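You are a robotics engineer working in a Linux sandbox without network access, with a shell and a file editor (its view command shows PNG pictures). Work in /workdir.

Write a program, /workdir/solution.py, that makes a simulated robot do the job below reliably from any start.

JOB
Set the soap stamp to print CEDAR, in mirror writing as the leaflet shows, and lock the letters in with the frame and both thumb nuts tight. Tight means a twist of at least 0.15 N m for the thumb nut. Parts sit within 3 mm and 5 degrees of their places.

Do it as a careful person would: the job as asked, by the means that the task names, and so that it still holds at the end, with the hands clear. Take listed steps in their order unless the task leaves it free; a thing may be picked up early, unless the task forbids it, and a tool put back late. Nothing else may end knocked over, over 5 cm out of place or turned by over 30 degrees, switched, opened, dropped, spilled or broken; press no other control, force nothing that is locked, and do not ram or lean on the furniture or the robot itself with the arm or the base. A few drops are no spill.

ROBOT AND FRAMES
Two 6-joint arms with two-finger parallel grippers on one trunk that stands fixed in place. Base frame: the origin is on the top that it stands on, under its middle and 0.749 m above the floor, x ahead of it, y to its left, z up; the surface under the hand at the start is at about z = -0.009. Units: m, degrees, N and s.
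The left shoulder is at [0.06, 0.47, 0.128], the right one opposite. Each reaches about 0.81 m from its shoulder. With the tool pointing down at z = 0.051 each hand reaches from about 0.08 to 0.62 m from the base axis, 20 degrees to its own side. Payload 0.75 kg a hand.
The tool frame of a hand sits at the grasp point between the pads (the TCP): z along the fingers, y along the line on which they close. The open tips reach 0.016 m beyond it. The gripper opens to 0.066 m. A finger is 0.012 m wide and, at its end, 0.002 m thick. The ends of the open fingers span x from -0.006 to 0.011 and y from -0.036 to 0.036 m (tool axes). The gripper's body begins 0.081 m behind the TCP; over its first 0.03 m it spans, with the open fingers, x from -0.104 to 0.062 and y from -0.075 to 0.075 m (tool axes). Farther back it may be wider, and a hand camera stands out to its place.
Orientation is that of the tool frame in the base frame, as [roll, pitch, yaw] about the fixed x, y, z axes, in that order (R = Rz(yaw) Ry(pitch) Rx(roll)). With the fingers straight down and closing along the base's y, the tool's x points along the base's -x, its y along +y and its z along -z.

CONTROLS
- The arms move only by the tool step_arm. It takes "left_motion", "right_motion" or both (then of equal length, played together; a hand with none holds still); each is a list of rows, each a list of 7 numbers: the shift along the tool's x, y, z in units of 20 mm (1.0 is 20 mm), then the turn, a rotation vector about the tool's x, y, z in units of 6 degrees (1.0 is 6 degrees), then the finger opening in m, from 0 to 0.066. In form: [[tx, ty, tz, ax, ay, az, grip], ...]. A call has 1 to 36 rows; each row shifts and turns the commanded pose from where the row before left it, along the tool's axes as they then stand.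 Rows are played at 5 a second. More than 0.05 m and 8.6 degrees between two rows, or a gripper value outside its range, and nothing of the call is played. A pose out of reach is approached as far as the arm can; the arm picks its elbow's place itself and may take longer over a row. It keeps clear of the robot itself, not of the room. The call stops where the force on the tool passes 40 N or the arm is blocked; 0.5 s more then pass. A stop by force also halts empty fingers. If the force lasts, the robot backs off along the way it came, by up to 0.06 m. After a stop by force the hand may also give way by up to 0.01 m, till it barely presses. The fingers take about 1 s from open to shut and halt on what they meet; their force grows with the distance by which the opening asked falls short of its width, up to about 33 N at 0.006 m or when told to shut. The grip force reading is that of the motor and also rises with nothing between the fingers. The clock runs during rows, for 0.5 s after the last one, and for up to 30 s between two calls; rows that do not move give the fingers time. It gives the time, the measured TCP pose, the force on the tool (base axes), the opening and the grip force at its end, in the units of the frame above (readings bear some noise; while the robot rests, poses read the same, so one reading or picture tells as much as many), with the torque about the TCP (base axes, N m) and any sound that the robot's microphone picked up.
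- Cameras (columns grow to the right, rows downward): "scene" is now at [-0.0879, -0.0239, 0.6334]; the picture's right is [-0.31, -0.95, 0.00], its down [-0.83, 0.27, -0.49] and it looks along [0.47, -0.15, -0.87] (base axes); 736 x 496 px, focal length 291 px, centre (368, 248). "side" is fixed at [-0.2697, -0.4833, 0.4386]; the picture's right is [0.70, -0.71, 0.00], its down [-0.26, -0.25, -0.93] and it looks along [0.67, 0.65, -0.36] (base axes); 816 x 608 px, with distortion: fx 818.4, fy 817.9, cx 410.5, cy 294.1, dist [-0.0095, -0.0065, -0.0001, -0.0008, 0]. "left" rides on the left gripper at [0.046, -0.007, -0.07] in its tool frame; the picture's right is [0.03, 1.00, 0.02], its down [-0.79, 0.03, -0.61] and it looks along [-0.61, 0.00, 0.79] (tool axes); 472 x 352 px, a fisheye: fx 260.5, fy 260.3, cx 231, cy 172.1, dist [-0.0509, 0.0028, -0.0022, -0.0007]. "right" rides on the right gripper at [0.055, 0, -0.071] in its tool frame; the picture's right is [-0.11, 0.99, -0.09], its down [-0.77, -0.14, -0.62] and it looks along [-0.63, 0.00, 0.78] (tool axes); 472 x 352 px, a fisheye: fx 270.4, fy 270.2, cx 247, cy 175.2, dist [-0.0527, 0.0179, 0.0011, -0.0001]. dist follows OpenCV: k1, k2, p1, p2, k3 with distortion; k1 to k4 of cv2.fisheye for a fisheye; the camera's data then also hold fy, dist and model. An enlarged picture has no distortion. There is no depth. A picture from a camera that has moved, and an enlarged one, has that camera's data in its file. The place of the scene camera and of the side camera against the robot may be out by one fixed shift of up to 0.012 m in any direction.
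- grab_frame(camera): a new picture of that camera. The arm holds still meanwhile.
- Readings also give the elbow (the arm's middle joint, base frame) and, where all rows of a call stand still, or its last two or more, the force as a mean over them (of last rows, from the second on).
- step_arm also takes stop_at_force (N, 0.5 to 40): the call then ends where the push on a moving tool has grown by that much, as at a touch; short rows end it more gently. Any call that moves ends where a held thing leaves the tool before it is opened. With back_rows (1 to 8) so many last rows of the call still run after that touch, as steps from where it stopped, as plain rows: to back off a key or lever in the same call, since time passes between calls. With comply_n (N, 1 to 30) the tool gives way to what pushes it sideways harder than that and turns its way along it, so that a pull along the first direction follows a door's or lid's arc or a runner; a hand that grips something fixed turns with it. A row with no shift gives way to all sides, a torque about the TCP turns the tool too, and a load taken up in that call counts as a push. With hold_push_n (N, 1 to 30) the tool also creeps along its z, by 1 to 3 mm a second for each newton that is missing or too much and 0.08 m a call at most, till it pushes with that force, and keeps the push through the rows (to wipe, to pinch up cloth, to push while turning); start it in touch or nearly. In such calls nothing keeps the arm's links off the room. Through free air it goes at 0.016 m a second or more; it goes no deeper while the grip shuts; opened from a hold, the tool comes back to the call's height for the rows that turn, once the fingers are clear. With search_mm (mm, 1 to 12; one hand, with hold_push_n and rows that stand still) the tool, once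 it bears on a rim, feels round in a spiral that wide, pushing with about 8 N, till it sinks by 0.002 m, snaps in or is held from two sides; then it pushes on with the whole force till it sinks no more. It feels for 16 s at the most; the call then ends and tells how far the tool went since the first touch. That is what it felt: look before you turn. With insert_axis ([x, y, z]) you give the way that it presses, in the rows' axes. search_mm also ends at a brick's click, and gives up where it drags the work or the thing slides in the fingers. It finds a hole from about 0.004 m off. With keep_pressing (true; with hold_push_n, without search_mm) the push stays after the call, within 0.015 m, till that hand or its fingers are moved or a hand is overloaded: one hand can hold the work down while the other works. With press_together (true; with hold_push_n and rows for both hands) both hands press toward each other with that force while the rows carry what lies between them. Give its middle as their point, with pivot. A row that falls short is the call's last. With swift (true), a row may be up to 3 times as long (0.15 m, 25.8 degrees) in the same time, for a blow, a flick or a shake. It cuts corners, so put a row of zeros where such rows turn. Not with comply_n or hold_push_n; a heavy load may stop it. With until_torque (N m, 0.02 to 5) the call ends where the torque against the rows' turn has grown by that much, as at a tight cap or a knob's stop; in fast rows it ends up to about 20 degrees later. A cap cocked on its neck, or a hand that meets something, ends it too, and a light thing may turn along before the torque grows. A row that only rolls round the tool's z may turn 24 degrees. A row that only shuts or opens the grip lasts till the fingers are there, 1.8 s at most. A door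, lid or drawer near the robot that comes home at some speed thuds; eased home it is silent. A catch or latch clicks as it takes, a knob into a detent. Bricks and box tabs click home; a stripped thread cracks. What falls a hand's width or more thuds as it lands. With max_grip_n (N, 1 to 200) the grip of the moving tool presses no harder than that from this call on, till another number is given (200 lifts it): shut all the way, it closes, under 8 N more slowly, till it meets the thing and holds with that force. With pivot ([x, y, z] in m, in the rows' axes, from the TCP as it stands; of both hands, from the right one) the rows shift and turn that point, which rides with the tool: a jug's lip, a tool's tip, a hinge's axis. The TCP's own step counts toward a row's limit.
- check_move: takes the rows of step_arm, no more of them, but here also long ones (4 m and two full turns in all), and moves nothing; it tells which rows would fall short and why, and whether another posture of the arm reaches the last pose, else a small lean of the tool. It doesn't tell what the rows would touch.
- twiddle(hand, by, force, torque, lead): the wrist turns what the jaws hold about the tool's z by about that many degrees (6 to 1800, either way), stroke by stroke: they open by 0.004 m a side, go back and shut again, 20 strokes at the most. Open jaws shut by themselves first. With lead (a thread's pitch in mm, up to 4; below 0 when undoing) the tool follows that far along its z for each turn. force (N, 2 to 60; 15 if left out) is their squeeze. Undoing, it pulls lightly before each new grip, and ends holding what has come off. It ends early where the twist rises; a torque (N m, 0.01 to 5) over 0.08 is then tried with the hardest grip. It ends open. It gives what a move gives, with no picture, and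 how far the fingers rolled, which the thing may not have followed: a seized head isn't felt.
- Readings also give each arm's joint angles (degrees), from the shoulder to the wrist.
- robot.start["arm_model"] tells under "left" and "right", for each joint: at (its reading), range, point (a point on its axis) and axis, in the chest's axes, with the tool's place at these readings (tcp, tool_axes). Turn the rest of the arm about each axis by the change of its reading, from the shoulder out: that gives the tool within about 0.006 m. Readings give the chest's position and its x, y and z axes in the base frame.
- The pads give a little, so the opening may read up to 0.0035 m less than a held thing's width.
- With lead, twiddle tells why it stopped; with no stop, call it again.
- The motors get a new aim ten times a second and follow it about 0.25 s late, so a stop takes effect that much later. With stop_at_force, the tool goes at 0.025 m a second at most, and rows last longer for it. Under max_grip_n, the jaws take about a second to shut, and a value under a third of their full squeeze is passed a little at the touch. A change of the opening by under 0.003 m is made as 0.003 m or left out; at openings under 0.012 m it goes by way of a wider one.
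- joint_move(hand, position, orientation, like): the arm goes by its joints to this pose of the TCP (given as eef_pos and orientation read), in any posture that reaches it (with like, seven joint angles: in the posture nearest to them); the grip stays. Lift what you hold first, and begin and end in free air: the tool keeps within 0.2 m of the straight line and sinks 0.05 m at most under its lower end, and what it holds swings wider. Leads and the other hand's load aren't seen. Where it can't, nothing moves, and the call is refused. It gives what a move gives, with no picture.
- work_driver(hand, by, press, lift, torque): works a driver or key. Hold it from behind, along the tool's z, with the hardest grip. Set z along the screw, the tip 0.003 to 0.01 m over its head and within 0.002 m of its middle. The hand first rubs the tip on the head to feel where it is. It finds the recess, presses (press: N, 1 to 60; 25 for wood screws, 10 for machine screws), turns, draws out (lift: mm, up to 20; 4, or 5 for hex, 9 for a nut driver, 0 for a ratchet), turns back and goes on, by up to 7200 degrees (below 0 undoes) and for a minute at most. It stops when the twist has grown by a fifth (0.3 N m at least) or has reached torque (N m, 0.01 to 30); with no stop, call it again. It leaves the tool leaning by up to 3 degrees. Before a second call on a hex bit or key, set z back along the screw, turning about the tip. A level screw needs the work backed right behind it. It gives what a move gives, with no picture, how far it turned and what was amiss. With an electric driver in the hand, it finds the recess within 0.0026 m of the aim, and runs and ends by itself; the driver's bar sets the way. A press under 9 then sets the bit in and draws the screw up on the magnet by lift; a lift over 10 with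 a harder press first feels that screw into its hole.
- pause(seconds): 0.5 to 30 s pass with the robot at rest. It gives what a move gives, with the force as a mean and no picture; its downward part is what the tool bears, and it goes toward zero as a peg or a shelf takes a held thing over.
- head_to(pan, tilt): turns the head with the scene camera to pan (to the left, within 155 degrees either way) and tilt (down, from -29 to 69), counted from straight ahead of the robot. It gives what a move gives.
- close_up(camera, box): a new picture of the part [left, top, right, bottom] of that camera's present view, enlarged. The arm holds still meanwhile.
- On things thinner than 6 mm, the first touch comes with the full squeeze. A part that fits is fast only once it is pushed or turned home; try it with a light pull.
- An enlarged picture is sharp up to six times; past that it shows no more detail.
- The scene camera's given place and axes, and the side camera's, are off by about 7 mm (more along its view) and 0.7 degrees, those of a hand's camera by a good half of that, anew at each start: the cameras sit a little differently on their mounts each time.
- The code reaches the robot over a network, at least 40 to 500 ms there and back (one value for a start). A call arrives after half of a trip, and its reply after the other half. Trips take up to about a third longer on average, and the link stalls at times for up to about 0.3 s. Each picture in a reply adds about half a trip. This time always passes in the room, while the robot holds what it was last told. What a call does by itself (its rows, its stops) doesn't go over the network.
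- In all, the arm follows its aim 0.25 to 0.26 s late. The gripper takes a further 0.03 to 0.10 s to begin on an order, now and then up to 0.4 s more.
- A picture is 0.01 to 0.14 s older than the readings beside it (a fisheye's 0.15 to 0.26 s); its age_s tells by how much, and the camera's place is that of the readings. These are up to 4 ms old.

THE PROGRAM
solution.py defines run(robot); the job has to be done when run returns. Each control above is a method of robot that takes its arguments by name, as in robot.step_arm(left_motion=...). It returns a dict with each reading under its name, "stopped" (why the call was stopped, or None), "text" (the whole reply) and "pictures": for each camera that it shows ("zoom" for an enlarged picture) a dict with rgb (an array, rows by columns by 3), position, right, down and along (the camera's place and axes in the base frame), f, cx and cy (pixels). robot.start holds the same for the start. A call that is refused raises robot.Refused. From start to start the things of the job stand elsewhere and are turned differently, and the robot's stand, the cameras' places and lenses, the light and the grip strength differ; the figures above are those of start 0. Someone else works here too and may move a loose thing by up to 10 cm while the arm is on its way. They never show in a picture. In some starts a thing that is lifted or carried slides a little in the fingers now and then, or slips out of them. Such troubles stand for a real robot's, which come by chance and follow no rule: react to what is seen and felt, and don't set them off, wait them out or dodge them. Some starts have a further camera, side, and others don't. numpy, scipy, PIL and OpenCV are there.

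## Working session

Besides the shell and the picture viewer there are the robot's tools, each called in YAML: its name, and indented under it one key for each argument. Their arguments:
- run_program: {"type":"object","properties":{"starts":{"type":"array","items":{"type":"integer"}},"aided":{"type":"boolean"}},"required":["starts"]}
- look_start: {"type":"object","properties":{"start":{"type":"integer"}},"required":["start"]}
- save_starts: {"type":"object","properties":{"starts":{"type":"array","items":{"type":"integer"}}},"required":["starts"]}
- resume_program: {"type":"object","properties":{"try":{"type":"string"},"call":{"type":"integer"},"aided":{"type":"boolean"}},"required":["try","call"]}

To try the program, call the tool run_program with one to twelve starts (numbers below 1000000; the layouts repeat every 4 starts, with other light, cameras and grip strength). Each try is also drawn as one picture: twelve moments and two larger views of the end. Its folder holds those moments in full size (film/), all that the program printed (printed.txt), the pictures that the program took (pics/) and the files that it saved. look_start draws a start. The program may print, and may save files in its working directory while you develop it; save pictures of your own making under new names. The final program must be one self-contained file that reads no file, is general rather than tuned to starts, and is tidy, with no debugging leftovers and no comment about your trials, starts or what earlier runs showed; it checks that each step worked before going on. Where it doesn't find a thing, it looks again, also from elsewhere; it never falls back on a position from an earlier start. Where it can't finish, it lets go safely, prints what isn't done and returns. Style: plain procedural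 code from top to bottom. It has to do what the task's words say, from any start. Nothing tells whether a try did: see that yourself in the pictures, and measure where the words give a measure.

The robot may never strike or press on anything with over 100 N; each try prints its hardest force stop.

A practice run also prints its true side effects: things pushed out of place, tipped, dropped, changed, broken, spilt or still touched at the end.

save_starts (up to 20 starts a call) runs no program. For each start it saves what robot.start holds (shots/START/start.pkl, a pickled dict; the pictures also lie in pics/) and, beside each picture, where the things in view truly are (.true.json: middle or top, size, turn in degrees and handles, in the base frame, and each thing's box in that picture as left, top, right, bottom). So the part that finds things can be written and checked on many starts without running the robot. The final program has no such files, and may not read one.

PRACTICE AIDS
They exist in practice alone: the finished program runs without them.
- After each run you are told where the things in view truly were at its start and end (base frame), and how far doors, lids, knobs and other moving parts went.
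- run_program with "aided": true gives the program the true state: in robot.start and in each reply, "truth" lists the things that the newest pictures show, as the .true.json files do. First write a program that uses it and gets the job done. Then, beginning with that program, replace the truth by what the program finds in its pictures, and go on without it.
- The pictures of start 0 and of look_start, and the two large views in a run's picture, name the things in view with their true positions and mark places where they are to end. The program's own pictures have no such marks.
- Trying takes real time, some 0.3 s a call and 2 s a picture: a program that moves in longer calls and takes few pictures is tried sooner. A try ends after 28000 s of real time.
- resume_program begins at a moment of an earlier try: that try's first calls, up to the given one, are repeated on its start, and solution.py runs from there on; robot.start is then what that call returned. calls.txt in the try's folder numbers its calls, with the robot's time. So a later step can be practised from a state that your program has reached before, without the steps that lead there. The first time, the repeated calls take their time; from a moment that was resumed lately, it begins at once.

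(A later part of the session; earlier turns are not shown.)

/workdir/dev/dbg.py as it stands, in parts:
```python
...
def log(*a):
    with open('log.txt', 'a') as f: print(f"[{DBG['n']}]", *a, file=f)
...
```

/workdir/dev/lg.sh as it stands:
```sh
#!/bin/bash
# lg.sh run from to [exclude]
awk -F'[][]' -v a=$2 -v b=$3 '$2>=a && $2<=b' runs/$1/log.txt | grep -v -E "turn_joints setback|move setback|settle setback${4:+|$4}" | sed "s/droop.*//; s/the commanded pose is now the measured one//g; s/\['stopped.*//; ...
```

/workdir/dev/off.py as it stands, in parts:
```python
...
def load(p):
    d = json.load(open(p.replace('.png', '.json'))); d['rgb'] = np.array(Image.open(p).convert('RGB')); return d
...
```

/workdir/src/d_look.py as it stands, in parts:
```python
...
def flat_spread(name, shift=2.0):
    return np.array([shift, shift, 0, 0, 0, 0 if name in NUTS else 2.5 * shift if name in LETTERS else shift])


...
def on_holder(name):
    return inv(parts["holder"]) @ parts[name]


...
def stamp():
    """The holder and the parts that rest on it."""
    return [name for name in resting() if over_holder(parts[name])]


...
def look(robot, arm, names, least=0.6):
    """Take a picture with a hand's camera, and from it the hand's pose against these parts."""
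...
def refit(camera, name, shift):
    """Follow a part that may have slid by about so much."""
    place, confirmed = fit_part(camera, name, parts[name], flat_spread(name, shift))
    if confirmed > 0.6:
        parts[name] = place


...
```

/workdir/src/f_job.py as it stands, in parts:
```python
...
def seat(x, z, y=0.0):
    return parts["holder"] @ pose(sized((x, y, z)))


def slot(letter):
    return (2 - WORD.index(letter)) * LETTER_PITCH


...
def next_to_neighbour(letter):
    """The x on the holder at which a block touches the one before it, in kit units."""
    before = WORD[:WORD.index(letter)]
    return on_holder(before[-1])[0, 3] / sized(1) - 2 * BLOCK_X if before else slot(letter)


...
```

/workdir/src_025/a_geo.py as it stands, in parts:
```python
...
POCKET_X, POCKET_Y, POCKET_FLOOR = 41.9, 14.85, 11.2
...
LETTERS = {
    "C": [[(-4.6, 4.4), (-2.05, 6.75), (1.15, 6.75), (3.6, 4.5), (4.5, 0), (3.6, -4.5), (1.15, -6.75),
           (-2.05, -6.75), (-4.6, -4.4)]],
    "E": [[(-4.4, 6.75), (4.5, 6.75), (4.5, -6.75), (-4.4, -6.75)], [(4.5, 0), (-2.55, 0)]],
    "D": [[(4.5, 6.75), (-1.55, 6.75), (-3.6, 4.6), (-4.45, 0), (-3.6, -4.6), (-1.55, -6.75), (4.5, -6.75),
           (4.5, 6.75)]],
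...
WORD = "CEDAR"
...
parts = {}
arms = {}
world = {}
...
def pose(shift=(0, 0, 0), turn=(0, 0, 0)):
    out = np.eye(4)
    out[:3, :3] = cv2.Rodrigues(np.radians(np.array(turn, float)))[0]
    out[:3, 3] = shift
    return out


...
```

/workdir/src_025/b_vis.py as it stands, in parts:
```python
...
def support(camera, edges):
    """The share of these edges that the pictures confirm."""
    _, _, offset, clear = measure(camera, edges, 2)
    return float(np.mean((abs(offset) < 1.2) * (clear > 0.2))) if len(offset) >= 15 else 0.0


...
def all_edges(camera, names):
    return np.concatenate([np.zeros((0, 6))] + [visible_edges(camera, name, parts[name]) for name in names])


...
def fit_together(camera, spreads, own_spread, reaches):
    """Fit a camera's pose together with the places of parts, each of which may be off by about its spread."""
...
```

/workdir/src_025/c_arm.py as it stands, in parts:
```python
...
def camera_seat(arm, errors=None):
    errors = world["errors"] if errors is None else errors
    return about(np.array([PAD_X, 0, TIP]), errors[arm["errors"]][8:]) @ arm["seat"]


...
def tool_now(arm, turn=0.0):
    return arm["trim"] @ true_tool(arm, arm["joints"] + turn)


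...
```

```bash
cd /workdir && dev/lg.sh 025_start46 225 385 "turn_joints|heave|settle" | head -120
```

```text
[225] look holder 0.84 trim [ 0.21 -1.37 -0.03 0.3 0. -0.19]
[225] inspect {'E': [20.5, -0.3, -0.1], 'C': [39.7, 0.3, 0.2], 'D': [1.9, 0.4, 0.0]}
[225] DONE D True 33
[230] stamp 0.87 [-0.11 0.01 -0.01]
[230] stamp 0.87 [-0.11 0.01 -0.01]
[230] CHECKPOINT 230 378
[230] INPLACE C left head 101
[231] move [ 0.47 -0.43 -0.24 0.11 -0.29 0.01] 
[232] look holder 0.92 trim [ 0.09 -0.89 -0.06 0.31 -0. -0.1 ]
[232] inspect {'E': [20.4, -0.2, 0.5], 'C': [39.6, 0.4, 0.0], 'D': [1.6, 0.4, 0.1]}
[233] move [ 0.48 0.22 0.32 -0.02 0.04 -0.07] 
[234] look holder 0.94 trim [ 0.4 -0.35 1.03 0.48 0.01 -0.1 ]
[234] inspect {'E': [20.3, -0.2, 0.0], 'C': [39.5, 0.4, 0.2], 'D': [1.5, 0.4, 0.1]}
[235] move [ 0.12 0.21 0.01 -0.01 0.23 0.04] 
[237] fingers 0 gap 22.9 23.6
[239] grip True [-1.64 -0.1 1.56 0.01 2.01 -0.02]
[239] look holder 0.9 trim [ 0.32 -0.34 0.09 0.51 0.02 -0.1 ] held 0.85 [38.26 0.46 15.06 -0.04 1.63 0.25]
[245] sink 1 0.4 [38.67 -0.05 13.68 -0.02 -0.23 0.13] [-2.5, 7.7, 3.7]
[246] fingers 32.9 gap 32.8 0.0
[247] move [ 2.24 0.51 1.28 0.03 -0.33 0.02] 
[248] move [ 0.59 -1.39 1.4 0.1 -0.26 0.01] 
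[249] move [ 1.3 -0.65 0.25 0.13 -0.45 0.06] 
[250] look holder 0.84 trim [ 0.08 -1.89 -0.28 0.76 0.16 -0.31]
[250] inspect {'E': [20.0, -0.4, -0.0], 'C': [39.8, 0.0, -0.3], 'D': [1.1, 0.4, 0.1]}
[250] DONE C False 20
[255] stamp 0.82 [-0.61 -0.01 0.01]
[255] stamp 0.82 [-0.61 -0.01 0.01]
[255] CHECKPOINT 255 413
[255] INPLACE C left head 101
[256] move [ 1.63 -1.51 -0.82 0. -0.28 0.03] 
[257] look holder 0.85 trim [ 0.09 -0.41 0.22 0.21 0.01 -0.18]
[257] inspect {'E': [19.6, -0.4, 0.2], 'C': [39.5, 0.0, -0.3], 'D': [0.7, 0.4, 0.0]}
[258] move [-0.35 1.26 0.63 -0.14 0.2 -0.08] 
[259] look holder 0.93 trim [ 0.28 0.25 0.34 0.6 0.04 -0.24]
[259] inspect {'E': [19.6, -0.3, 0.1], 'C': [39.4, 0.1, -0.1], 'D': [0.7, 0.4, 0.0]}
[260] move [ 0.16 1.4 0.98 0.19 -0.23 -0.03] 
[262] fingers 0 gap 22.9 23.5
[264] grip True [-1.74 -0.04 1.27 0.17 1.81 0.11]
[264] look holder 0.91 trim [ 0.16 0.2 0.19 0.62 0.07 -0.08] held 0.86 [37.83 -0.13 14.41 -0.08 1.84 0.24]
[268] sink 2 0.43 [38.37 -0.17 13.72 0.22 0.03 -0.02] [-4.2, 12.7, -1.0]
[269] fingers 32.9 gap 32.8 0.1
[270] move [ 2.65 0.86 3.64 0.17 -0.49 0.26] 
[271] move [ 0.33 -0.51 1.8 -0.22 -0.44 0.16] 
[272] move [ 0.95 -0.49 0.62 -0.17 -0.33 0.07] 
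[273] look holder 0.87 trim [-0. -0.07 0.04 0.59 0.02 -0.29]
[273] inspect {'E': [19.5, -0.4, 0.0], 'C': [39.5, -0.1, -0.2], 'D': [0.6, 0.3, 0.1]}
[273] DONE C True 18
[278] stamp 0.9 [ 0.47 0.01 -0. ]
[278] stamp 0.9 [ 0.47 0.01 -0. ]
[278] CHECKPOINT 278 443
[278] PLAN A left goals 1 w 23.2 from [207.03 239.5 0. ] tilt 0 head 24 lean 0 to [217.83 108.43 13.29] tilt 0 head 101 lean 0
[279] move [ 0.34 -3.85 -1.33 -0.3 -0.11 -0.03] 
[280] sight A 0.95 [ 206.62 238.44 -0.78 -0.11 -0.16 -156.55]
[281] move [-0.11 3.56 2.71 0.42 0.01 -0.16] 
[282] sight A 0.99 [ 206.2 238.6 -0.96 -0.04 -0.23 -156.47]
[283] move [-0.47 0.8 -0.02 0.17 0.05 0.18] 
[285] fingers 0 gap 22.9 23.7
[286] move [-0.58 1.57 3.23 0.4 -0.04 -0.27] 
[287] move [-0.61 0.61 1.57 0.39 0.02 -0.24] 
[288] move [ 0.15 0.58 -0.27 0.32 0.03 0.19] 
[289] move [-1.11 -1.68 -5.07 -0.09 0.79 0.31] 
[290] grip True [-0.42 -0.2 -0.65 -0.19 0.2 0.02]
[290] look holder 0.84 trim [ 0.07 -0.28 0.22 0.03 -0.03 -0.13] held 0.88 [-28.67 -1.83 53.27 -0.25 1.01 0.2 ]
[291] move [-0.52 0.79 -0.86 0.09 0.31 0.12] 
[292] move [ 0.4 -1.1 -0.58 -0.1 0.21 -0.26] 
[293] move [ 0.52 0.5 -0.55 -0.08 0.2 0.07] 
[294] grip True [-0.45 -0.21 -0.58 -0.21 0.2 -0.26]
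[294] look holder 0.85 trim [ 0.31 -0.02 0.41 0.15 0.02 -0.12] held 0.92 [-23.84 0.75 30.08 -0.12 0.33 -0.2 ]
[296] sink 1 -0.78 [-21.8 0.32 18.91 -0.22 -0.09 -0.11] [-2.8, 6.5, -0.1]
[297] grip True [-0.53 -0.15 -0.44 -0.11 0.23 -0.31]
[297] look holder 0.9 trim [ 0.39 -0.2 0.55 0.08 -0.06 -0.08] held 0.83 [-21.6 0.47 19.2 -0.05 -0.15 -0.13]
[300] sink 2 -0.76 [-18.29 0.09 12.53 0.05 -0.56 -0.21] [-3.3, 7.4, 1.3]
[301] fingers 32.9 gap 32.8 0.1
[302] move [-1.11 0.26 0.73 0.06 -0.31 -0. ] 
[303] move [ 0.76 0.78 0.76 0.06 -0.31 0.22] 
[304] move [ 0.75 -0.02 0.74 0.15 0.14 -0.18] 
[305] look holder 0.78 trim [ 0.17 -0.91 0.2 0.26 0.06 -0.16]
[305] inspect {'E': [20.8, -0.3, -0.6], 'A': [-18.5, -0.0, -0.1], 'C': [39.5, -0.1, 0.1], 'D': [2.3, 0.3, -0.1]}
[305] DONE A True 27
[310] stamp 0.79 [-0.47 -0. 0.01]
[310] stamp 0.79 [-0.47 -0. 0.01]
[310] CHECKPOINT 310 488
[310] INPLACE D left head 101
[311] move [ 1.66 -1.68 1.32 0.07 -0.46 -0.19] 
[312] sight D 0.86 [222.18 87.93 12.74 -0.05 -0.01 -78.47]
[313] move [ 0.8 1.5 0.04 -0.16 -0.02 0.09] 
[314] sight D 0.92 [221.94 87.61 12.53 0.04 -0.09 -78.57]
[315] move [-1.14 -0.59 0.61 0.13 0.16 -0.02] 
[318] fingers 0 gap 22.9 23.8
[320] grip True [ 4.49 1.24 -0.11 2.2 -5.23 0.84]
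[320] look holder 0.81 trim [-0.16 0.57 -0.58 0.4 -0.02 0.02] held 0.59 [ 5. 1.13 12.28 2.53 -4.78 0.9 ]
[322] sink 1 -0.39 [ 0.05 0.66 12.9 0.12 -0.2 0.02] [-3.4, 7.8, 0.1]
[323] fingers 32.9 gap 32.8 0.0
[324] move [-1.26 1.94 1.49 0.36 0.03 -0.02] 
[325] move [ 0.35 -1.02 0.49 -0.09 -0.19 0.11] 
[326] move [-0.01 0.24 1.16 -0.11 -0.04 0.2 ] 
[327] look holder 0.6 trim [ 0.36 -2.21 0.34 0.47 0.04 -0.19]
[327] inspect {'E': [22.8, -0.3, -0.1], 'A': [-19.6, 0.1, -0.9], 'C': [41.7, -0.0, 0.1], 'D': [-0.1, 0.3, -0.6]}
[327] DONE D True 17
[332] stamp 0.81 [-1.9 -0.02 0.01]
[332] stamp 0.81 [-1.9 -0.02 0.01]
[332] CHECKPOINT 332 518
[332] INPLACE C left head 101
[333] move [ 2.2 0.71 2.24 -0.06 -0.46 0.21] 
[334] sight C 0.93 [229.29 50.8 12.99 -0.02 0.02 -78.31]
[335] move [-0.71 -0.54 -0.71 0.08 -0.05 -0.24] 
[336] sight C 0.87 [228.34 50.81 13.05 0.03 0.01 -78.61]
[337] move [-0.2 -0.48 0.55 -0.05 -0.02 0.02] 
[340] fingers 0 gap 22.9 23.7
[342] grip True [-2.21 -0.11 -0.39 -0.1 1.72 0.05]
[342] look holder 0.69 trim [ 0.22 0. 0.29 -0.07 -0.06 -0.04] held 0.87 [40.46 -0.29 14.63 0.1 1.67 0.13]
[345] sink 1 0.32 [38.33 -0.15 13.61 0.27 0.28 0.09] [-4.1, 10.2, 0.8]
[346] fingers 32.9 gap 32.8 0.1
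[347] move [ 0.76 0.38 0.14 0.02 -0.21 0.06] 
[348] move [ 0.14 -0.94 0.8 0.03 -0.1 -0.3 ] 
[349] move [ 0.03 -0.31 1.07 0.04 -0.2 0.08] 
[350] look holder 0.7 trim [-0.16 -0.09 0.09 0.07 -0.05 -0.14]
[350] refit A 0.0 [-19.61 0.13 13.29 -0.89]
[350] inspect {'E': [20.1, -0.3, 0.2], 'A': [-19.6, 0.1, -0.9], 'C': [38.9, -0.2, 0.0], 'D': [-0.4, 0.2, -0.5]}
[350] DONE C True 18
```

View /workdir/runs/025_start46/film.png

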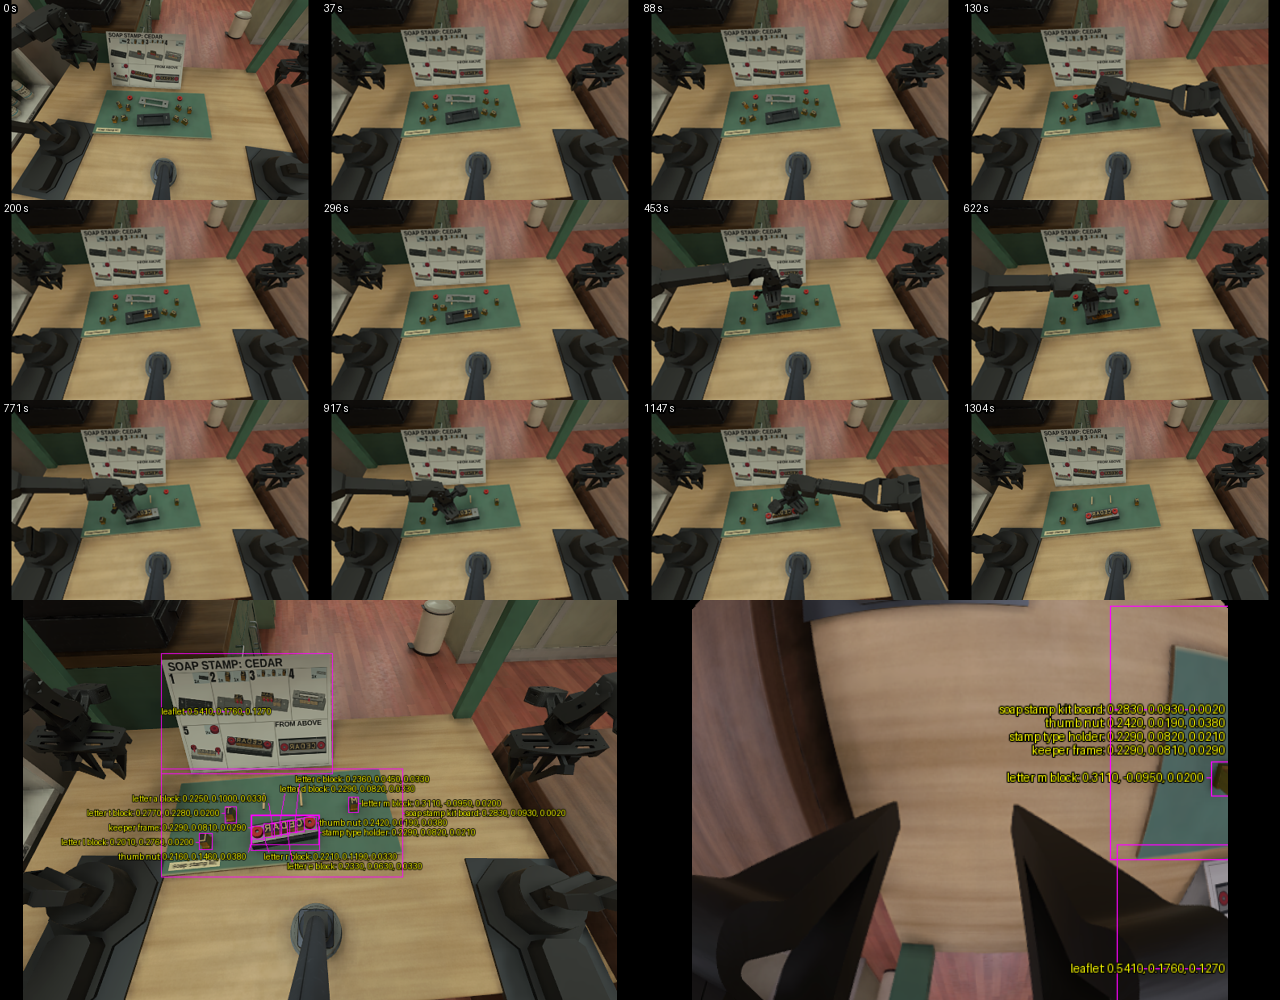

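```bash
cd /workdir && ls runs/025_start46 | grep -E "^v0(27|29|30|32|35|36|37)" | tr '\n' ' '; dev/lg.sh 025_start46 350 385 "turn_joints|heave|settle" | head -50; cat dev/dbg.py | head -80
```

```text
v0273.jpg v0290.jpg v0294.jpg v0297.jpg v0305.jpg v0320.jpg v0327.jpg v0350.jpg v0357.jpg v0359.jpg v0368.jpg v0372.jpg [350] look holder 0.7 trim [-0.16 -0.09 0.09 0.07 -0.05 -0.14]
[350] refit A 0.0 [-19.61 0.13 13.29 -0.89]
[350] inspect {'E': [20.1, -0.3, 0.2], 'A': [-19.6, 0.1, -0.9], 'C': [38.9, -0.2, 0.0], 'D': [-0.4, 0.2, -0.5]}
[350] DONE C True 18
[355] stamp 0.75 [ 0.32 0.01 -0.02]
[355] stamp 0.75 [ 0.32 0.01 -0.02]
[355] CHECKPOINT 355 550
[355] PLAN R left goals 1 w 23.2 from [242.81 -22.66 0. ] tilt 0 head 156 lean 0 to [213.68 129.17 13.29] tilt 0 head 101 lean 0
[356] move [ 0.31 -2.54 -1.55 -0.5 -0.24 0.28] 
[357] sight R 0.98 [243.19 -22.56 -0.7 -0.05 0.11 -24.46]
[358] move [ 0.41 0.51 -0.01 0.24 0.06 -0.33] 
[359] sight R 0.98 [242.47 -22.29 -0.39 -0.05 0.14 -24.52]
[360] move [ 0.59 -0.54 0.92 0.2 0.13 -0.04] 
[363] fingers 0 gap 22.9 24.0
[364] move [-0.65 2.59 -3.6 0.36 0.34 0.24] 
[365] move [-1.02 -0.7 -1.33 0.3 0.17 -0.2 ] 
[366] move [-1.16 0.14 -0.29 -0.09 0.08 0.27] 
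[367] move [ 2.18 0.79 5.52 0.35 -1.21 0.08] 
[368] grip True [-1.17 0.06 0. 0.27 0.37 0.28]
[368] look holder 0.67 trim [-0.33 3.64 2.83 0.02 0.12 -0.17] held 0.89 [-49.16 1.17 67.08 0.51 -0.81 0.19]
[369] move [ 1.01 0.32 1.48 0.28 -0.22 -0.26] 
[370] move [ 0.11 0.66 0.12 0.05 -0.03 0.03] 
[371] move [ 0.67 -0.03 0.13 0.02 -0.2 0.11] 
[372] grip True [-1.07 -0.29 -0.21 -0.3 0.39 0.01]
[372] look setback holder is not where it was
[372] do_step setback holder is not where it was
[373] move [-0.77 -0.6 1.69 -0.17 0.17 -0.03] 
[374] move [-1.09 -0.32 0.2 -0.1 0.18 0.01] 
[379] stamp 0.75 [-0.01 -0. -0. ]
[379] stamp 0.75 [-0.01 -0.01 -0. ]
[379] CHECKPOINT 379 585
[380] move [-0.4 -4.02 -3.02 -0.43 -0.21 0. ] 
[381] grip True [-1.04 -0.1 -0.02 0.05 0.13 0.16]
[382] move [ 0.32 2.41 1.27 0.42 -0.11 -0.01] 
[385] sink 3 1.24 [-122.4 -1.55 -0.26 -1.43 1.2 -71.42] [-4.0, 8.0, 10.3]


import time, pickle, os, sys, traceback
np.set_printoptions(precision=2, suppress=True, linewidth=200)
DBG = {'n': 0, 't0': time.time(), 'joints': []}
def log(*a):
    with open('log.txt', 'a') as f: print(f"[{DBG['n']}]", *a, file=f)
def overlay(camera, names=None, z=1, extra=None):
    out = []
    for view in camera["views"]:
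        im = cv2.resize(view["rgb"][..., ::-1], None, fx=z, fy=z, interpolation=cv2.INTER_CUBIC)
        one = dict(camera, views=[view])
        E = all_edges(one, parts if names is None else names)
        if extra is not None: E = np.r_[E, extra]
        P, _, off, cl = measure(one, E, 2)
        for u, g in zip(pixels(view, carry(inv(camera["pose"]), P)), (abs(off) < 1.2) & (cl > 0.2)):
            cv2.circle(im, tuple((((u + .5) * z - .5) * 16).astype(int)), 10, (0, 255, 0) if g else (0, 0, 255), -1, cv2.LINE_AA, 4)
        cv2.putText(im, str(DBG['n']), (5, 20), 0, 0.7, (0, 255, 255), 2)
        out.append(im)
    return out
class Proxy:
    def __init__(s, r): s.r = r; s.start = r.start; s.Refused = r.Refused
    def __getattr__(s, k):
        def f(**kw):
            DBG['n'] += 1; r = getattr(s.r, k)(**kw); DBG['last'] = r
            odd = [l for l in r['text'].split('\n') if not l.startswith(('time', 'left_', 'right_', 'chest', 'head', 'left joints', 'right joints', 'truth', 'stops so far'))]
            if k not in ('close_up', 'grab_frame') and (odd or r['stopped']): log(k, r['stopped'], odd)
            return r
        return f
def rel(T, B=None):
    d = difference(inv(parts['holder'] if B is None else B) @ T, np.eye(4))
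    if abs(d[5]) > 90: d = difference(inv(parts['holder'] if B is None else B) @ T @ spin(180), np.eye(4))
    return d
def wrap(name, after):
    f = globals()[name]
    def g(*a, **k):
        n = DBG['n']
        try: r = f(*a, **k)
        except Setback as e:
            log(name, 'setback', e)
            if name in ('look', 'sight'): cv2.imwrite(f"v{DBG['n']:04d}.jpg", overlay(DBG['cam'], z=1.5)[0])
            raise
        try: after(r, DBG['n'] - n, *a, **k)
        except Exception as e: log('DEBUG ERROR', name, repr(e))
        return r
    globals()[name] = g
def _look(r, n, robot, arm, names, *a, **k):
    if arm['held']: parts[arm['held']] = grip_now(arm)
    cv2.imwrite(f"v{DBG['n']:04d}.jpg", overlay(r, z=1.5)[0])
    log('look', names[0], round(DBG['sup'], 2), 'trim', difference(tool_now(arm), true_tool(arm, arm['joints'])), *(['held', round(DBG['psup'], 2), rel(grip_now(arm))] if arm['held'] else []))
wrap('hand_camera', lambda r, n, *a, **k: DBG.update(cam=r))
wrap('fit_camera', lambda r, n, *a, **k: DBG.update(sup=r))
wrap('fit_part', lambda r, n, *a, **k: DBG.update(psup=r[1]))
wrap('look', _look)
wrap('see_held', lambda r, n, cam, arm: log('   grip', r, rel(arm['grip'], DBG.get('grip', arm['grip']))))
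wrap('refit', lambda r, n, cam, name, *a: DBG['psup'] < 0.75 and log('   refit', name, round(DBG['psup'], 2), rel(parts[name])[[0, 1, 2, 5]]))
wrap('settle', lambda r, n, robot, arm, goal, *a, **k: log('settle', n, 'calls', round(r, 2), rel(grip_now(arm), goal)))
wrap('move', lambda r, n, robot, arm, goal, **k: log('move', rel(grip_now(arm), goal), 'droop', arm['droop']))
wrap('sink', lambda r, n, robot, arm, level: log('sink', n, round(r, 2), rel(grip_now(arm)), DBG['last'].get(arm['hand'] + '_contact_force')))
wrap('set_fingers', lambda r, n, robot, arm, o, **k: log('fingers', round(o, 1), 'gap', round(arm['gap'], 1), DBG['last'][arm['hand'] + '_grasp_force']))
def _plan(r, n, name, goals):
    g = r[1]['grip']; DBG.update(grip=g)
    log('PLAN', name, r[0]['hand'], 'goals', len(goals), 'w', round(float(r[1]['width']), 1), *[x for tag, p in (('from', r[2]), ('to', r[3])) for x in (tag, p[:3, 3], 'tilt', round(tilt(p)), 'head', round(heading(p @ inv(g))), 'lean', round(180 - tilt(p @ inv(g))))])
wrap('plan_move', _plan)
wrap('plan_in_place', lambda r, n, name, *a: (DBG.update(grip=r[1]['grip']), log('INPLACE', name, r[0]['hand'], 'head', round(heading(r[2] @ inv(r[1]['grip']))))))
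def _sight(r, n, robot, arm, name):
    cv2.imwrite(f"v{DBG['n']:04d}.jpg", overlay(DBG['cam'], [name], z=1.5)[0]); log('sight', name, round(DBG['psup'], 2), difference(parts[name], np.eye(4)))
wrap('sight', _sight)
wrap('roll', lambda r, n, robot, arm, angle: log('   roll', angle, r, round(arm['joints'][5] - arm['aim'][5], 2), round(arm['gap'], 1)))
wrap('tighten', lambda r, n, robot, arm, force: log('TWIST', force, r))
wrap('lower_frame', lambda r, n, robot, arm, goal, *a: log('LOWER', r, rel(grip_now(arm), goal), row_extent(WORD).ravel()))
wrap('discover', lambda r, n, cam, name, *a: log('   discover', name, round(float(r[0]), 2)) if 'first places' in world else DBG.setdefault('merits', []).append(round(float(r[0]), 2)))
wrap('find_upright', lambda r, n, cam, name: log('UPRIGHT', name, difference(parts[name], np.eye(4)) if name in parts else None))
wrap('colour_patches', lambda r, n, cam, name: log('PATCHES', name, [(round(float(a), 2), b[:3, 3].round()) for a, b in r[:4]]))
def slim(c): return dict(pose=c['pose'], fingers=c['fingers'], views=[dict(rgb=v['rgb'], f=v['f'], cx=v['centre'][0] + .5, cy=v['centre'][1] + .5) for v in c['views']])
_identify = identify_stray
def identify_stray(cameras, name, middle):
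    pickle.dump(([slim(c) for c in cameras], name, middle, dict(parts), world), open(f"stray_{DBG['n']}.pkl", 'wb'))
    before, t = set(parts), time.time()
    r = _identify(cameras, name, middle)
```

```bash
cd /workdir && cd runs/025_start46 && python3 ../../dev/mont.py 2 800 v0305.jpg v0327.jpg v0368.jpg v0372.jpg; ls -la m.png ../../m.png 2>/dev/null; cat ../../dev/mont.py
```

```text
-rw-r--r-- 1 agent agent 2336386 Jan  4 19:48 ../../m.png
import sys, cv2, numpy as np
def mont(ims, cols, out, W=None):
    ims=[cv2.imread(i) if isinstance(i,str) else i for i in ims]
    if W: ims=[cv2.resize(i,(W,int(i.shape[0]*W/i.shape[1])),interpolation=cv2.INTER_AREA if i.shape[1]>W else cv2.INTER_CUBIC) for i in ims]
    h=max(i.shape[0] for i in ims); w=max(i.shape[1] for i in ims)
    rows=(len(ims)+cols-1)//cols
    M=np.zeros((rows*h,cols*w,3),np.uint8)
    for k,i in enumerate(ims):
        if i.ndim==2: i=cv2.cvtColor(i,cv2.COLOR_GRAY2BGR)
        M[k//cols*h:k//cols*h+i.shape[0],k%cols*w:k%cols*w+i.shape[1]]=i
    cv2.imwrite(out,M)
if __name__=='__main__':
    mont(sys.argv[3:],int(sys.argv[1]),'/workdir/m.png',int(sys.argv[2]))
```

View /workdir/m.png

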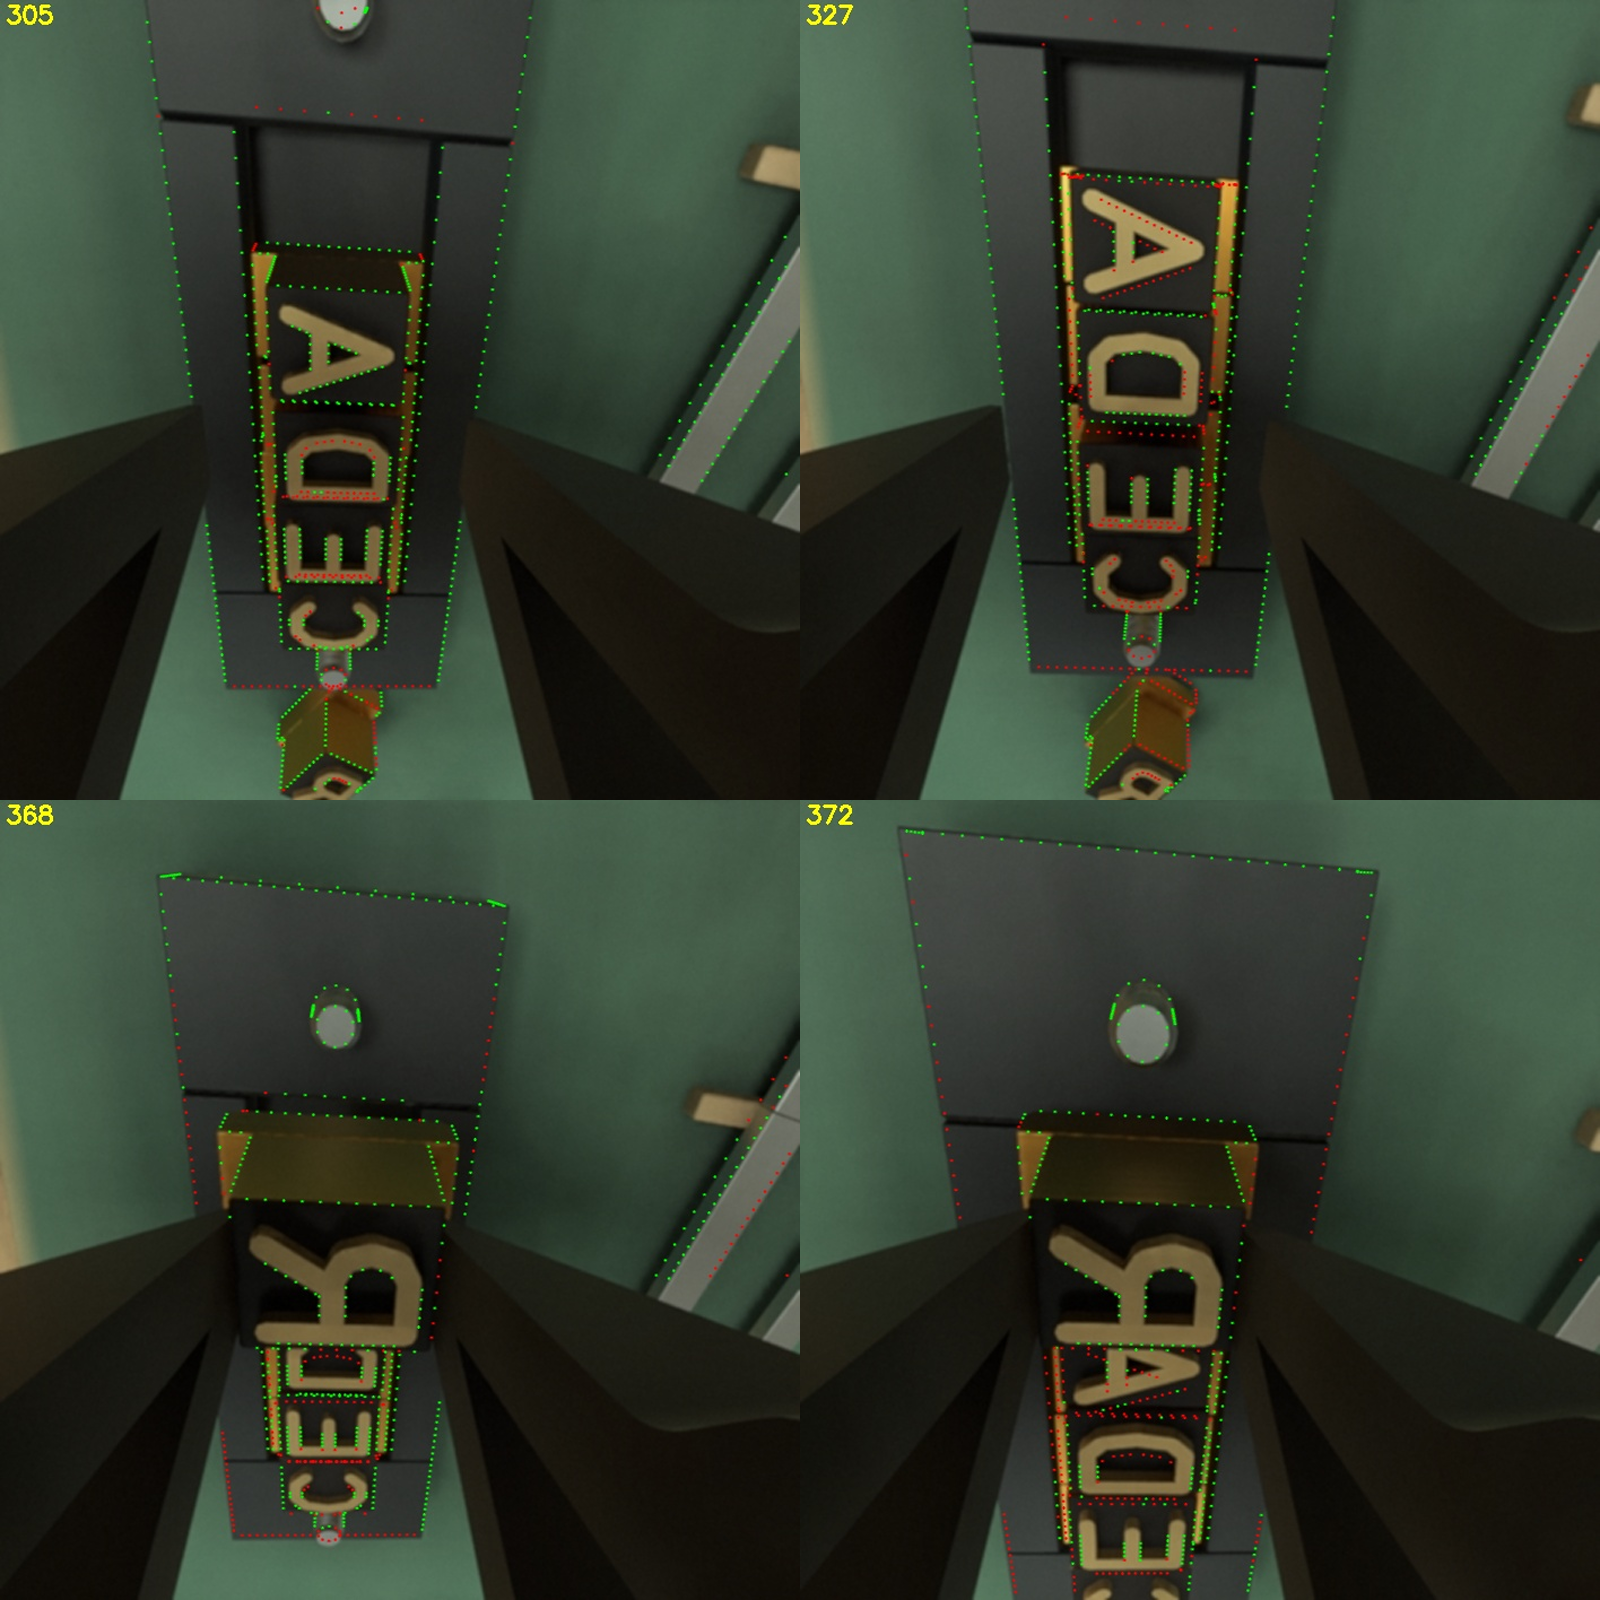

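```bash
cd /workdir && grep -c INPLACE runs/02[345]_*/log.txt | grep -v ":0"; cat dev/off.py; sed -n 80,140p dev/dbg.py; ls runs/025_start46/pics | head -8; cat runs/025_start46/pics/$(ls runs/025_start46/pics | grep json | sed -n 30p)
```

```text
runs/023_start25/log.txt:1
runs/023_start27/log.txt:1
runs/024_start33/log.txt:1
runs/025_start46/log.txt:4
import glob, json, time, pickle, sys
from PIL import Image
for f in sorted(glob.glob('/workdir/src/*.py')): exec(compile(open(f).read(), f, 'exec'))
np.set_printoptions(precision=2, suppress=True, linewidth=200)
def load(p):
    d = json.load(open(p.replace('.png', '.json'))); d['rgb'] = np.array(Image.open(p).convert('RGB')); return d
build_shapes()
    r = _identify(cameras, name, middle)
    new = list(set(parts) - before)
    log('STRAY', name, r, new, [(parts[k][:3, 3], parts[k][2, :3], round(lowest(k, parts[k]), 1)) for k in new], 'supports', DBG['sides'][-4:], round(time.time() - t))
    for k, c in enumerate(cameras): cv2.imwrite(f"v{DBG['n']:04d}_{k}.jpg", overlay(c, new, z=1.5)[0])
    return r
wrap('fit_from_sides', lambda r, n, *a: DBG.setdefault('sides', []).append(round(float(r[0]), 2)))
wrap('fit_stamp', lambda r, n, *a: log('   stamp', round(r[0], 2), rel(r[1])[[0, 1, 5]]))
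wrap('holds_fast', lambda r, n, robot, arm: log('HOLDS', r, DBG['last'].get(arm['hand'] + '_contact_force')))
wrap('inspect', lambda r, n, robot, arm: log('inspect', {k: rel(parts[k])[[0, 1, 5]].round(1).tolist() for k in stamp()[1:]}))
wrap('seek', lambda r, n, robot: n and log('SEEK', n, 'missing', missing()))
wrap('survey', lambda r, n, robot, *a: checkpoint(str(DBG['n'])))
wrap('do_step', lambda r, n, robot, name: log('DONE', name, is_done(name), n))
wrap('clear_hands', lambda r, n, robot: None)
wrap('turn_joints', lambda r, n, robot, arm, turn, *a, **k: DBG['joints'].append((DBG['n'], arm['hand'], turn, arm['aim'], arm['joints'], arm['droop'])))
wrap('get_ready', lambda r, n, *a: log('ready', world['scale'], list(parts), DBG.get('merits'), round(time.time() - DBG['t0'])))
wrap('nut_gap', lambda r, n, robot, arm, nut, *a: log('NUT gap', round(r, 2), round(DBG['psup'], 2), rel(parts[nut])[:3], 'hand', rel(grip_now(arm), parts[nut])))
def checkpoint(tag):
    log('CHECKPOINT', tag, round(time.time() - DBG['t0'])); pickle.dump((parts, arms, world, DBG['n']), open(f'state_{tag}.pkl', 'wb')); pickle.dump(DBG['joints'], open('joints.pkl', 'wb'))
def restore(path):
    p, a, w, DBG['n'] = pickle.load(open(path, 'rb')); build_shapes(); parts.update(p); arms.update(a); world.update(w)

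_run = run
def run(robot):
    try: _run(Proxy(robot))
    finally:
        print('calls', DBG['n'], 'real', round(time.time() - DBG['t0']), 'cpu', round(time.process_time()))
000_left.json
000_left.png
000_right.json
000_right.png
000_scene.json
000_scene.png
000_side.json
000_side.png
{"position": [-0.0803, 0.0, 0.6369], "right": [0.0011, -1.0, 0.0], "down": [-0.8474, -0.0009, -0.531], "along": [0.531, 0.0006, -0.8474], "f": 1566.7, "cx": 271.6, "cy": -73.5, "age_s": 0.108}
```

```bash
cd /workdir && ls runs/025_start46/pics | sed -n 9,30p | tr '\n' ' '; ls runs/025_start46/pics | wc -l; sed -n 1,12p runs/025_start46/calls.txt | cut -c1-150; sed -n 304,307p runs/025_start46/calls.txt | cut -c1-150; grep -c close_up runs/025_start46/calls.txt
```

```text
006_scene.json 006_scene.png 007_zoom.json 007_zoom.png 008_zoom.json 008_zoom.png 009_zoom.json 009_zoom.png 010_zoom.json 010_zoom.png 011_zoom.json 011_zoom.png 014_zoom.json 014_zoom.png 016_zoom.json 016_zoom.png 019_zoom.json 019_zoom.png 022_zoom.json 022_zoom.png 026_zoom.json 026_zoom.png 426
1 1.2 s joint_move
2 2.5 s joint_move
3 3.6 s head_to
4 5.2 s pause
5 5.3 s grab_frame
6 5.4 s close_up
7 9.6 s close_up
8 9.7 s close_up
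9 9.8 s close_up
10 10.0 s close_up
11 19.2 s step_arm
12 19.3 s close_up
304 450.3 s step_arm
305 450.4 s close_up
306 452.8 s step_arm
307 454.5 s joint_move
208
```

```bash
cd /workdir && cat > dev/t4.py <<'EOF'
"""Offline: inspect after a letter was set, with the letter's assumed place disturbed."""
exec(open('/workdir/dev/off.py').read())
import re, copy, os
def cases(run):
    calls = [int(l.split()[0]) for l in open(run + '/calls.txt') if 'close_up' in l]
    pics = sorted(glob.glob(run + '/pics/*_zoom.png'), key=lambda p: int(os.path.basename(p).split('_')[0]))
    pic = dict(zip(calls, pics))
    states = sorted(int(re.findall(r'state_(\d+)', p)[0]) for p in glob.glob(run + '/state_*.pkl'))
    J = pickle.load(open(run + '/joints.pkl', 'rb'))
    gap = 50
    for l in open(run + '/log.txt'):
        m = re.match(r'\[(\d+)\] fingers \S+ gap (\S+)', l)
        if m: gap = float(m[2])
        m = re.match(r'\[(\d+)\] inspect (.*)', l)
        if m: last = (int(m[1]), eval(m[2]))
        m = re.match(r'\[(\d+)\] DONE ([CEDAR]) ', l)
        if m and last[0] == int(m[1]):
            n = last[0]
            j = [x for x in J if x[0] <= n][-1]
            yield n, m[2], f"{run}/state_{max(s for s in states if s < n)}.pkl", pic[n], j[1], j[4], gap, last[1]
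class R:
    def __init__(s, p): s.p = load(p)
    def close_up(s, **k): return {'pictures': {'zoom': s.p}}
def trial(case, dx, ex, fn):
    n, letter, st, pic, hand, joints, gap, seen = case
    p, a, w, _ = pickle.load(open(st, 'rb')); parts.clear(); parts.update(p); arms.update(a); world.update(w)
    arm = arms[hand]; arm.update(joints=joints, gap=gap, held=None, part=letter, trim=pose(parts['holder'][:3, 0] * ex))
    x = np.clip(next_to_neighbour(letter), slot(letter), slot(letter) + 0.8)
    parts[letter] = seat(x, POCKET_FLOOR) @ pose((dx, 0, 0))
    cams = []
    global hand_camera
    def hc(*a, **k):
        cams.append(_hc(*a, **k)); return cams[-1]
    hand_camera = hc
    try: fn(R(pic), arm)
    except Setback: return None
    cam = dict(cams[-1], pose=tool_now(arm) @ camera_seat(arm))
    return np.array([on_holder(k)[0, 3] for k in WORD if k in stamp()]), support(cam, all_edges(cam, ['holder'])), min(support(cam, all_edges(cam, [k])) for k in [letter])
_hc = hand_camera
if __name__ == '__main__':
    if os.path.exists('/workdir/dev/alt.py'): exec(open('/workdir/dev/alt.py').read())
    fns = [globals()[k] for k in sys.argv[1].split(',')]
    tot = np.zeros((len(fns), 3)); tt = np.zeros(len(fns))
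    for run in sys.argv[2:]:
        for case in cases(run):
            res = []
            for i, fn in enumerate(fns):
                t = time.process_time()
                res.append([trial(case, dx, ex, fn) for dx, ex in ((0, 0), (1.5, 1), (-1.5, -1))])
                tt[i] += time.process_time() - t
            ref = max((r for rs in res for r in rs if r), key=lambda r: r[1] + r[2])
            errs = np.array([[abs(r[0] - ref[0]).max() if r else 9 for r in rs] for rs in res])
            tot += errs > 0.7
            if errs.max() > 0.7: print(run[-7:], case[0], case[1], case[4], ref[0], round(ref[1], 2), round(ref[2], 2), errs.round(1).tolist(), flush=True)
    print(tot, tt)
EOF
cat > dev/alt.py <<'EOF'
def inspect2(robot, arm):
    camera = look(robot, arm, [name for name in stamp() if name not in LETTERS], 0.45)
    rough = camera["pose"]
    for name in stamp()[1:]:
        refit(camera, name, 0.8)
    fit_together(camera, {name: flat_spread(name, 0.3) for name in stamp()[1:]} | {"holder": np.zeros(6)},
                 [0.5, 0.5, 0.5, 0.1, 0.1, 0.3], (4, 4, 3, 2, 2))
    arm["trim"] = camera["pose"] @ inv(rough) @ arm["trim"]
def inspect3(robot, arm):
    camera = look(robot, arm, [name for name in stamp() if name != arm["part"] or name not in LETTERS], 0.45)
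    rough = camera["pose"]
    for name in stamp()[1:]:
        refit(camera, name, 0.8)
    fit_together(camera, {name: flat_spread(name, 0.3) for name in stamp()[1:]} | {"holder": np.zeros(6)},
                 [0.5, 0.5, 0.5, 0.1, 0.1, 0.3], (4, 4, 3, 2, 2))
    arm["trim"] = camera["pose"] @ inv(rough) @ arm["trim"]
EOF
(time python3 dev/t4.py inspect,inspect2,inspect3 runs/025_start4[2-7]) > /tmp/a.txt 2>&1 &
python3 dev/t4.py inspect,inspect2,inspect3 runs/025_start4[89] runs/025_start5* > /tmp/b.txt 2>&1; wait; cat /tmp/a.txt /tmp/b.txt
```

```text
start42 85 C right [38.2] 0.91 0.89 [[0.0, 1.0, 0.0], [0.0, 0.0, 0.0], [0.0, 0.0, 0.0]]
start42 123 E left [38.51 18.68] 0.98 0.97 [[0.3, 1.2, 0.5], [0.1, 0.1, 0.1], [0.0, 0.0, 0.0]]
start42 155 D left [38.59 19.07  0.41] 0.99 0.97 [[0.1, 0.0, 1.1], [0.0, 0.0, 0.0], [0.0, 0.0, 0.1]]
start43 118 C left [38.1] 0.93 0.89 [[0.0, 0.8, 1.6], [0.1, 0.1, 0.1], [0.0, 0.1, 0.1]]
start45 95 E left [33.72 16.6 ] 1.0 0.98 [[0.2, 0.1, 0.5], [0.9, 0.0, 0.9], [1.1, 0.1, 1.0]]
start46 98 C right [37.09] 0.91 0.97 [[0.8, 0.7, 0.0], [0.7, 0.7, 0.7], [0.7, 0.7, 0.7]]
start46 132 E left [37.81 19.15] 0.99 0.94 [[0.0, 1.4, 1.3], [0.2, 0.1, 0.2], [0.1, 0.1, 0.1]]
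start46 225 D left [39.   19.56  1.04] 0.99 0.94 [[0.1, 1.2, 0.7], [0.0, 0.0, 0.0], [0.0, 0.1, 0.0]]
start46 250 C left [38.81 18.96 -0.02] 0.98 0.86 [[2.0, 1.8, 2.1], [0.0, 0.0, 0.0], [1.9, 1.9, 2.0]]
start46 273 C left [38.88 18.93  0.04] 0.97 0.9 [[0.6, 0.7, 0.7], [0.1, 0.0, 0.0], [0.8, 1.0, 0.8]]
start46 305 A left [ 38.45  19.81   0.79 -20.03] 0.96 0.92 [[1.6, 0.9, 0.0], [0.2, 0.2, 0.2], [0.2, 0.2, 0.2]]
start46 327 D left [ 39.06  20.01  -3.   -22.44] 0.98 0.92 [[3.9, 3.9, 2.5], [0.0, 5.8, 0.0], [3.9, 3.9, 3.9]]
start46 350 C left [ 36.43  18.8   -2.83 -19.61] 0.97 0.96 [[2.5, 5.8, 2.8], [0.0, 0.0, 4.1], [2.7, 5.8, 2.7]]
start46 430 R left [ 38.46  19.59   0.47 -18.22 -38.4 ] 0.99 0.94 [[0.0, 0.0, 0.9], [0.2, 0.3, 0.2], [0.9, 0.8, 0.1]]
start47 61 C left [37.23] 0.99 0.91 [[0.1, 1.6, 0.7], [0.0, 0.0, 0.0], [0.0, 0.0, 0.0]]
start47 95 E right [38.39 19.89] 0.92 0.97 [[0.7, 0.3, 1.0], [0.4, 0.0, 0.4], [0.8, 0.8, 0.8]]
[[ 6. 12. 10.]
 [ 1.  2.  3.]
 [ 7.  7.  7.]] [50.84 35.37 41.62]

real	2m1.967s
user	2m5.612s
sys	0m2.958s
start48 102 E left [36.71 17.26] 1.0 0.97 [[0.8, 0.6, 0.0], [0.3, 0.2, 0.2], [0.1, 0.1, 0.1]]
start48 143 D right [37.36 18.78  0.3 ] 1.0 0.98 [[0.6, 0.8, 0.9], [0.0, 0.0, 0.0], [0.7, 0.7, 0.7]]
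Traceback (most recent call last):
  File "/workdir/dev/t4.py", line 45, in <module>
    for case in cases(run):
                ~~~~~^^^^^
  File "/workdir/dev/t4.py", line 17, in cases
    if m and last[0] == int(m[1]):
             ^^^^
UnboundLocalError: cannot access local variable 'last' where it is not associated with a value
```

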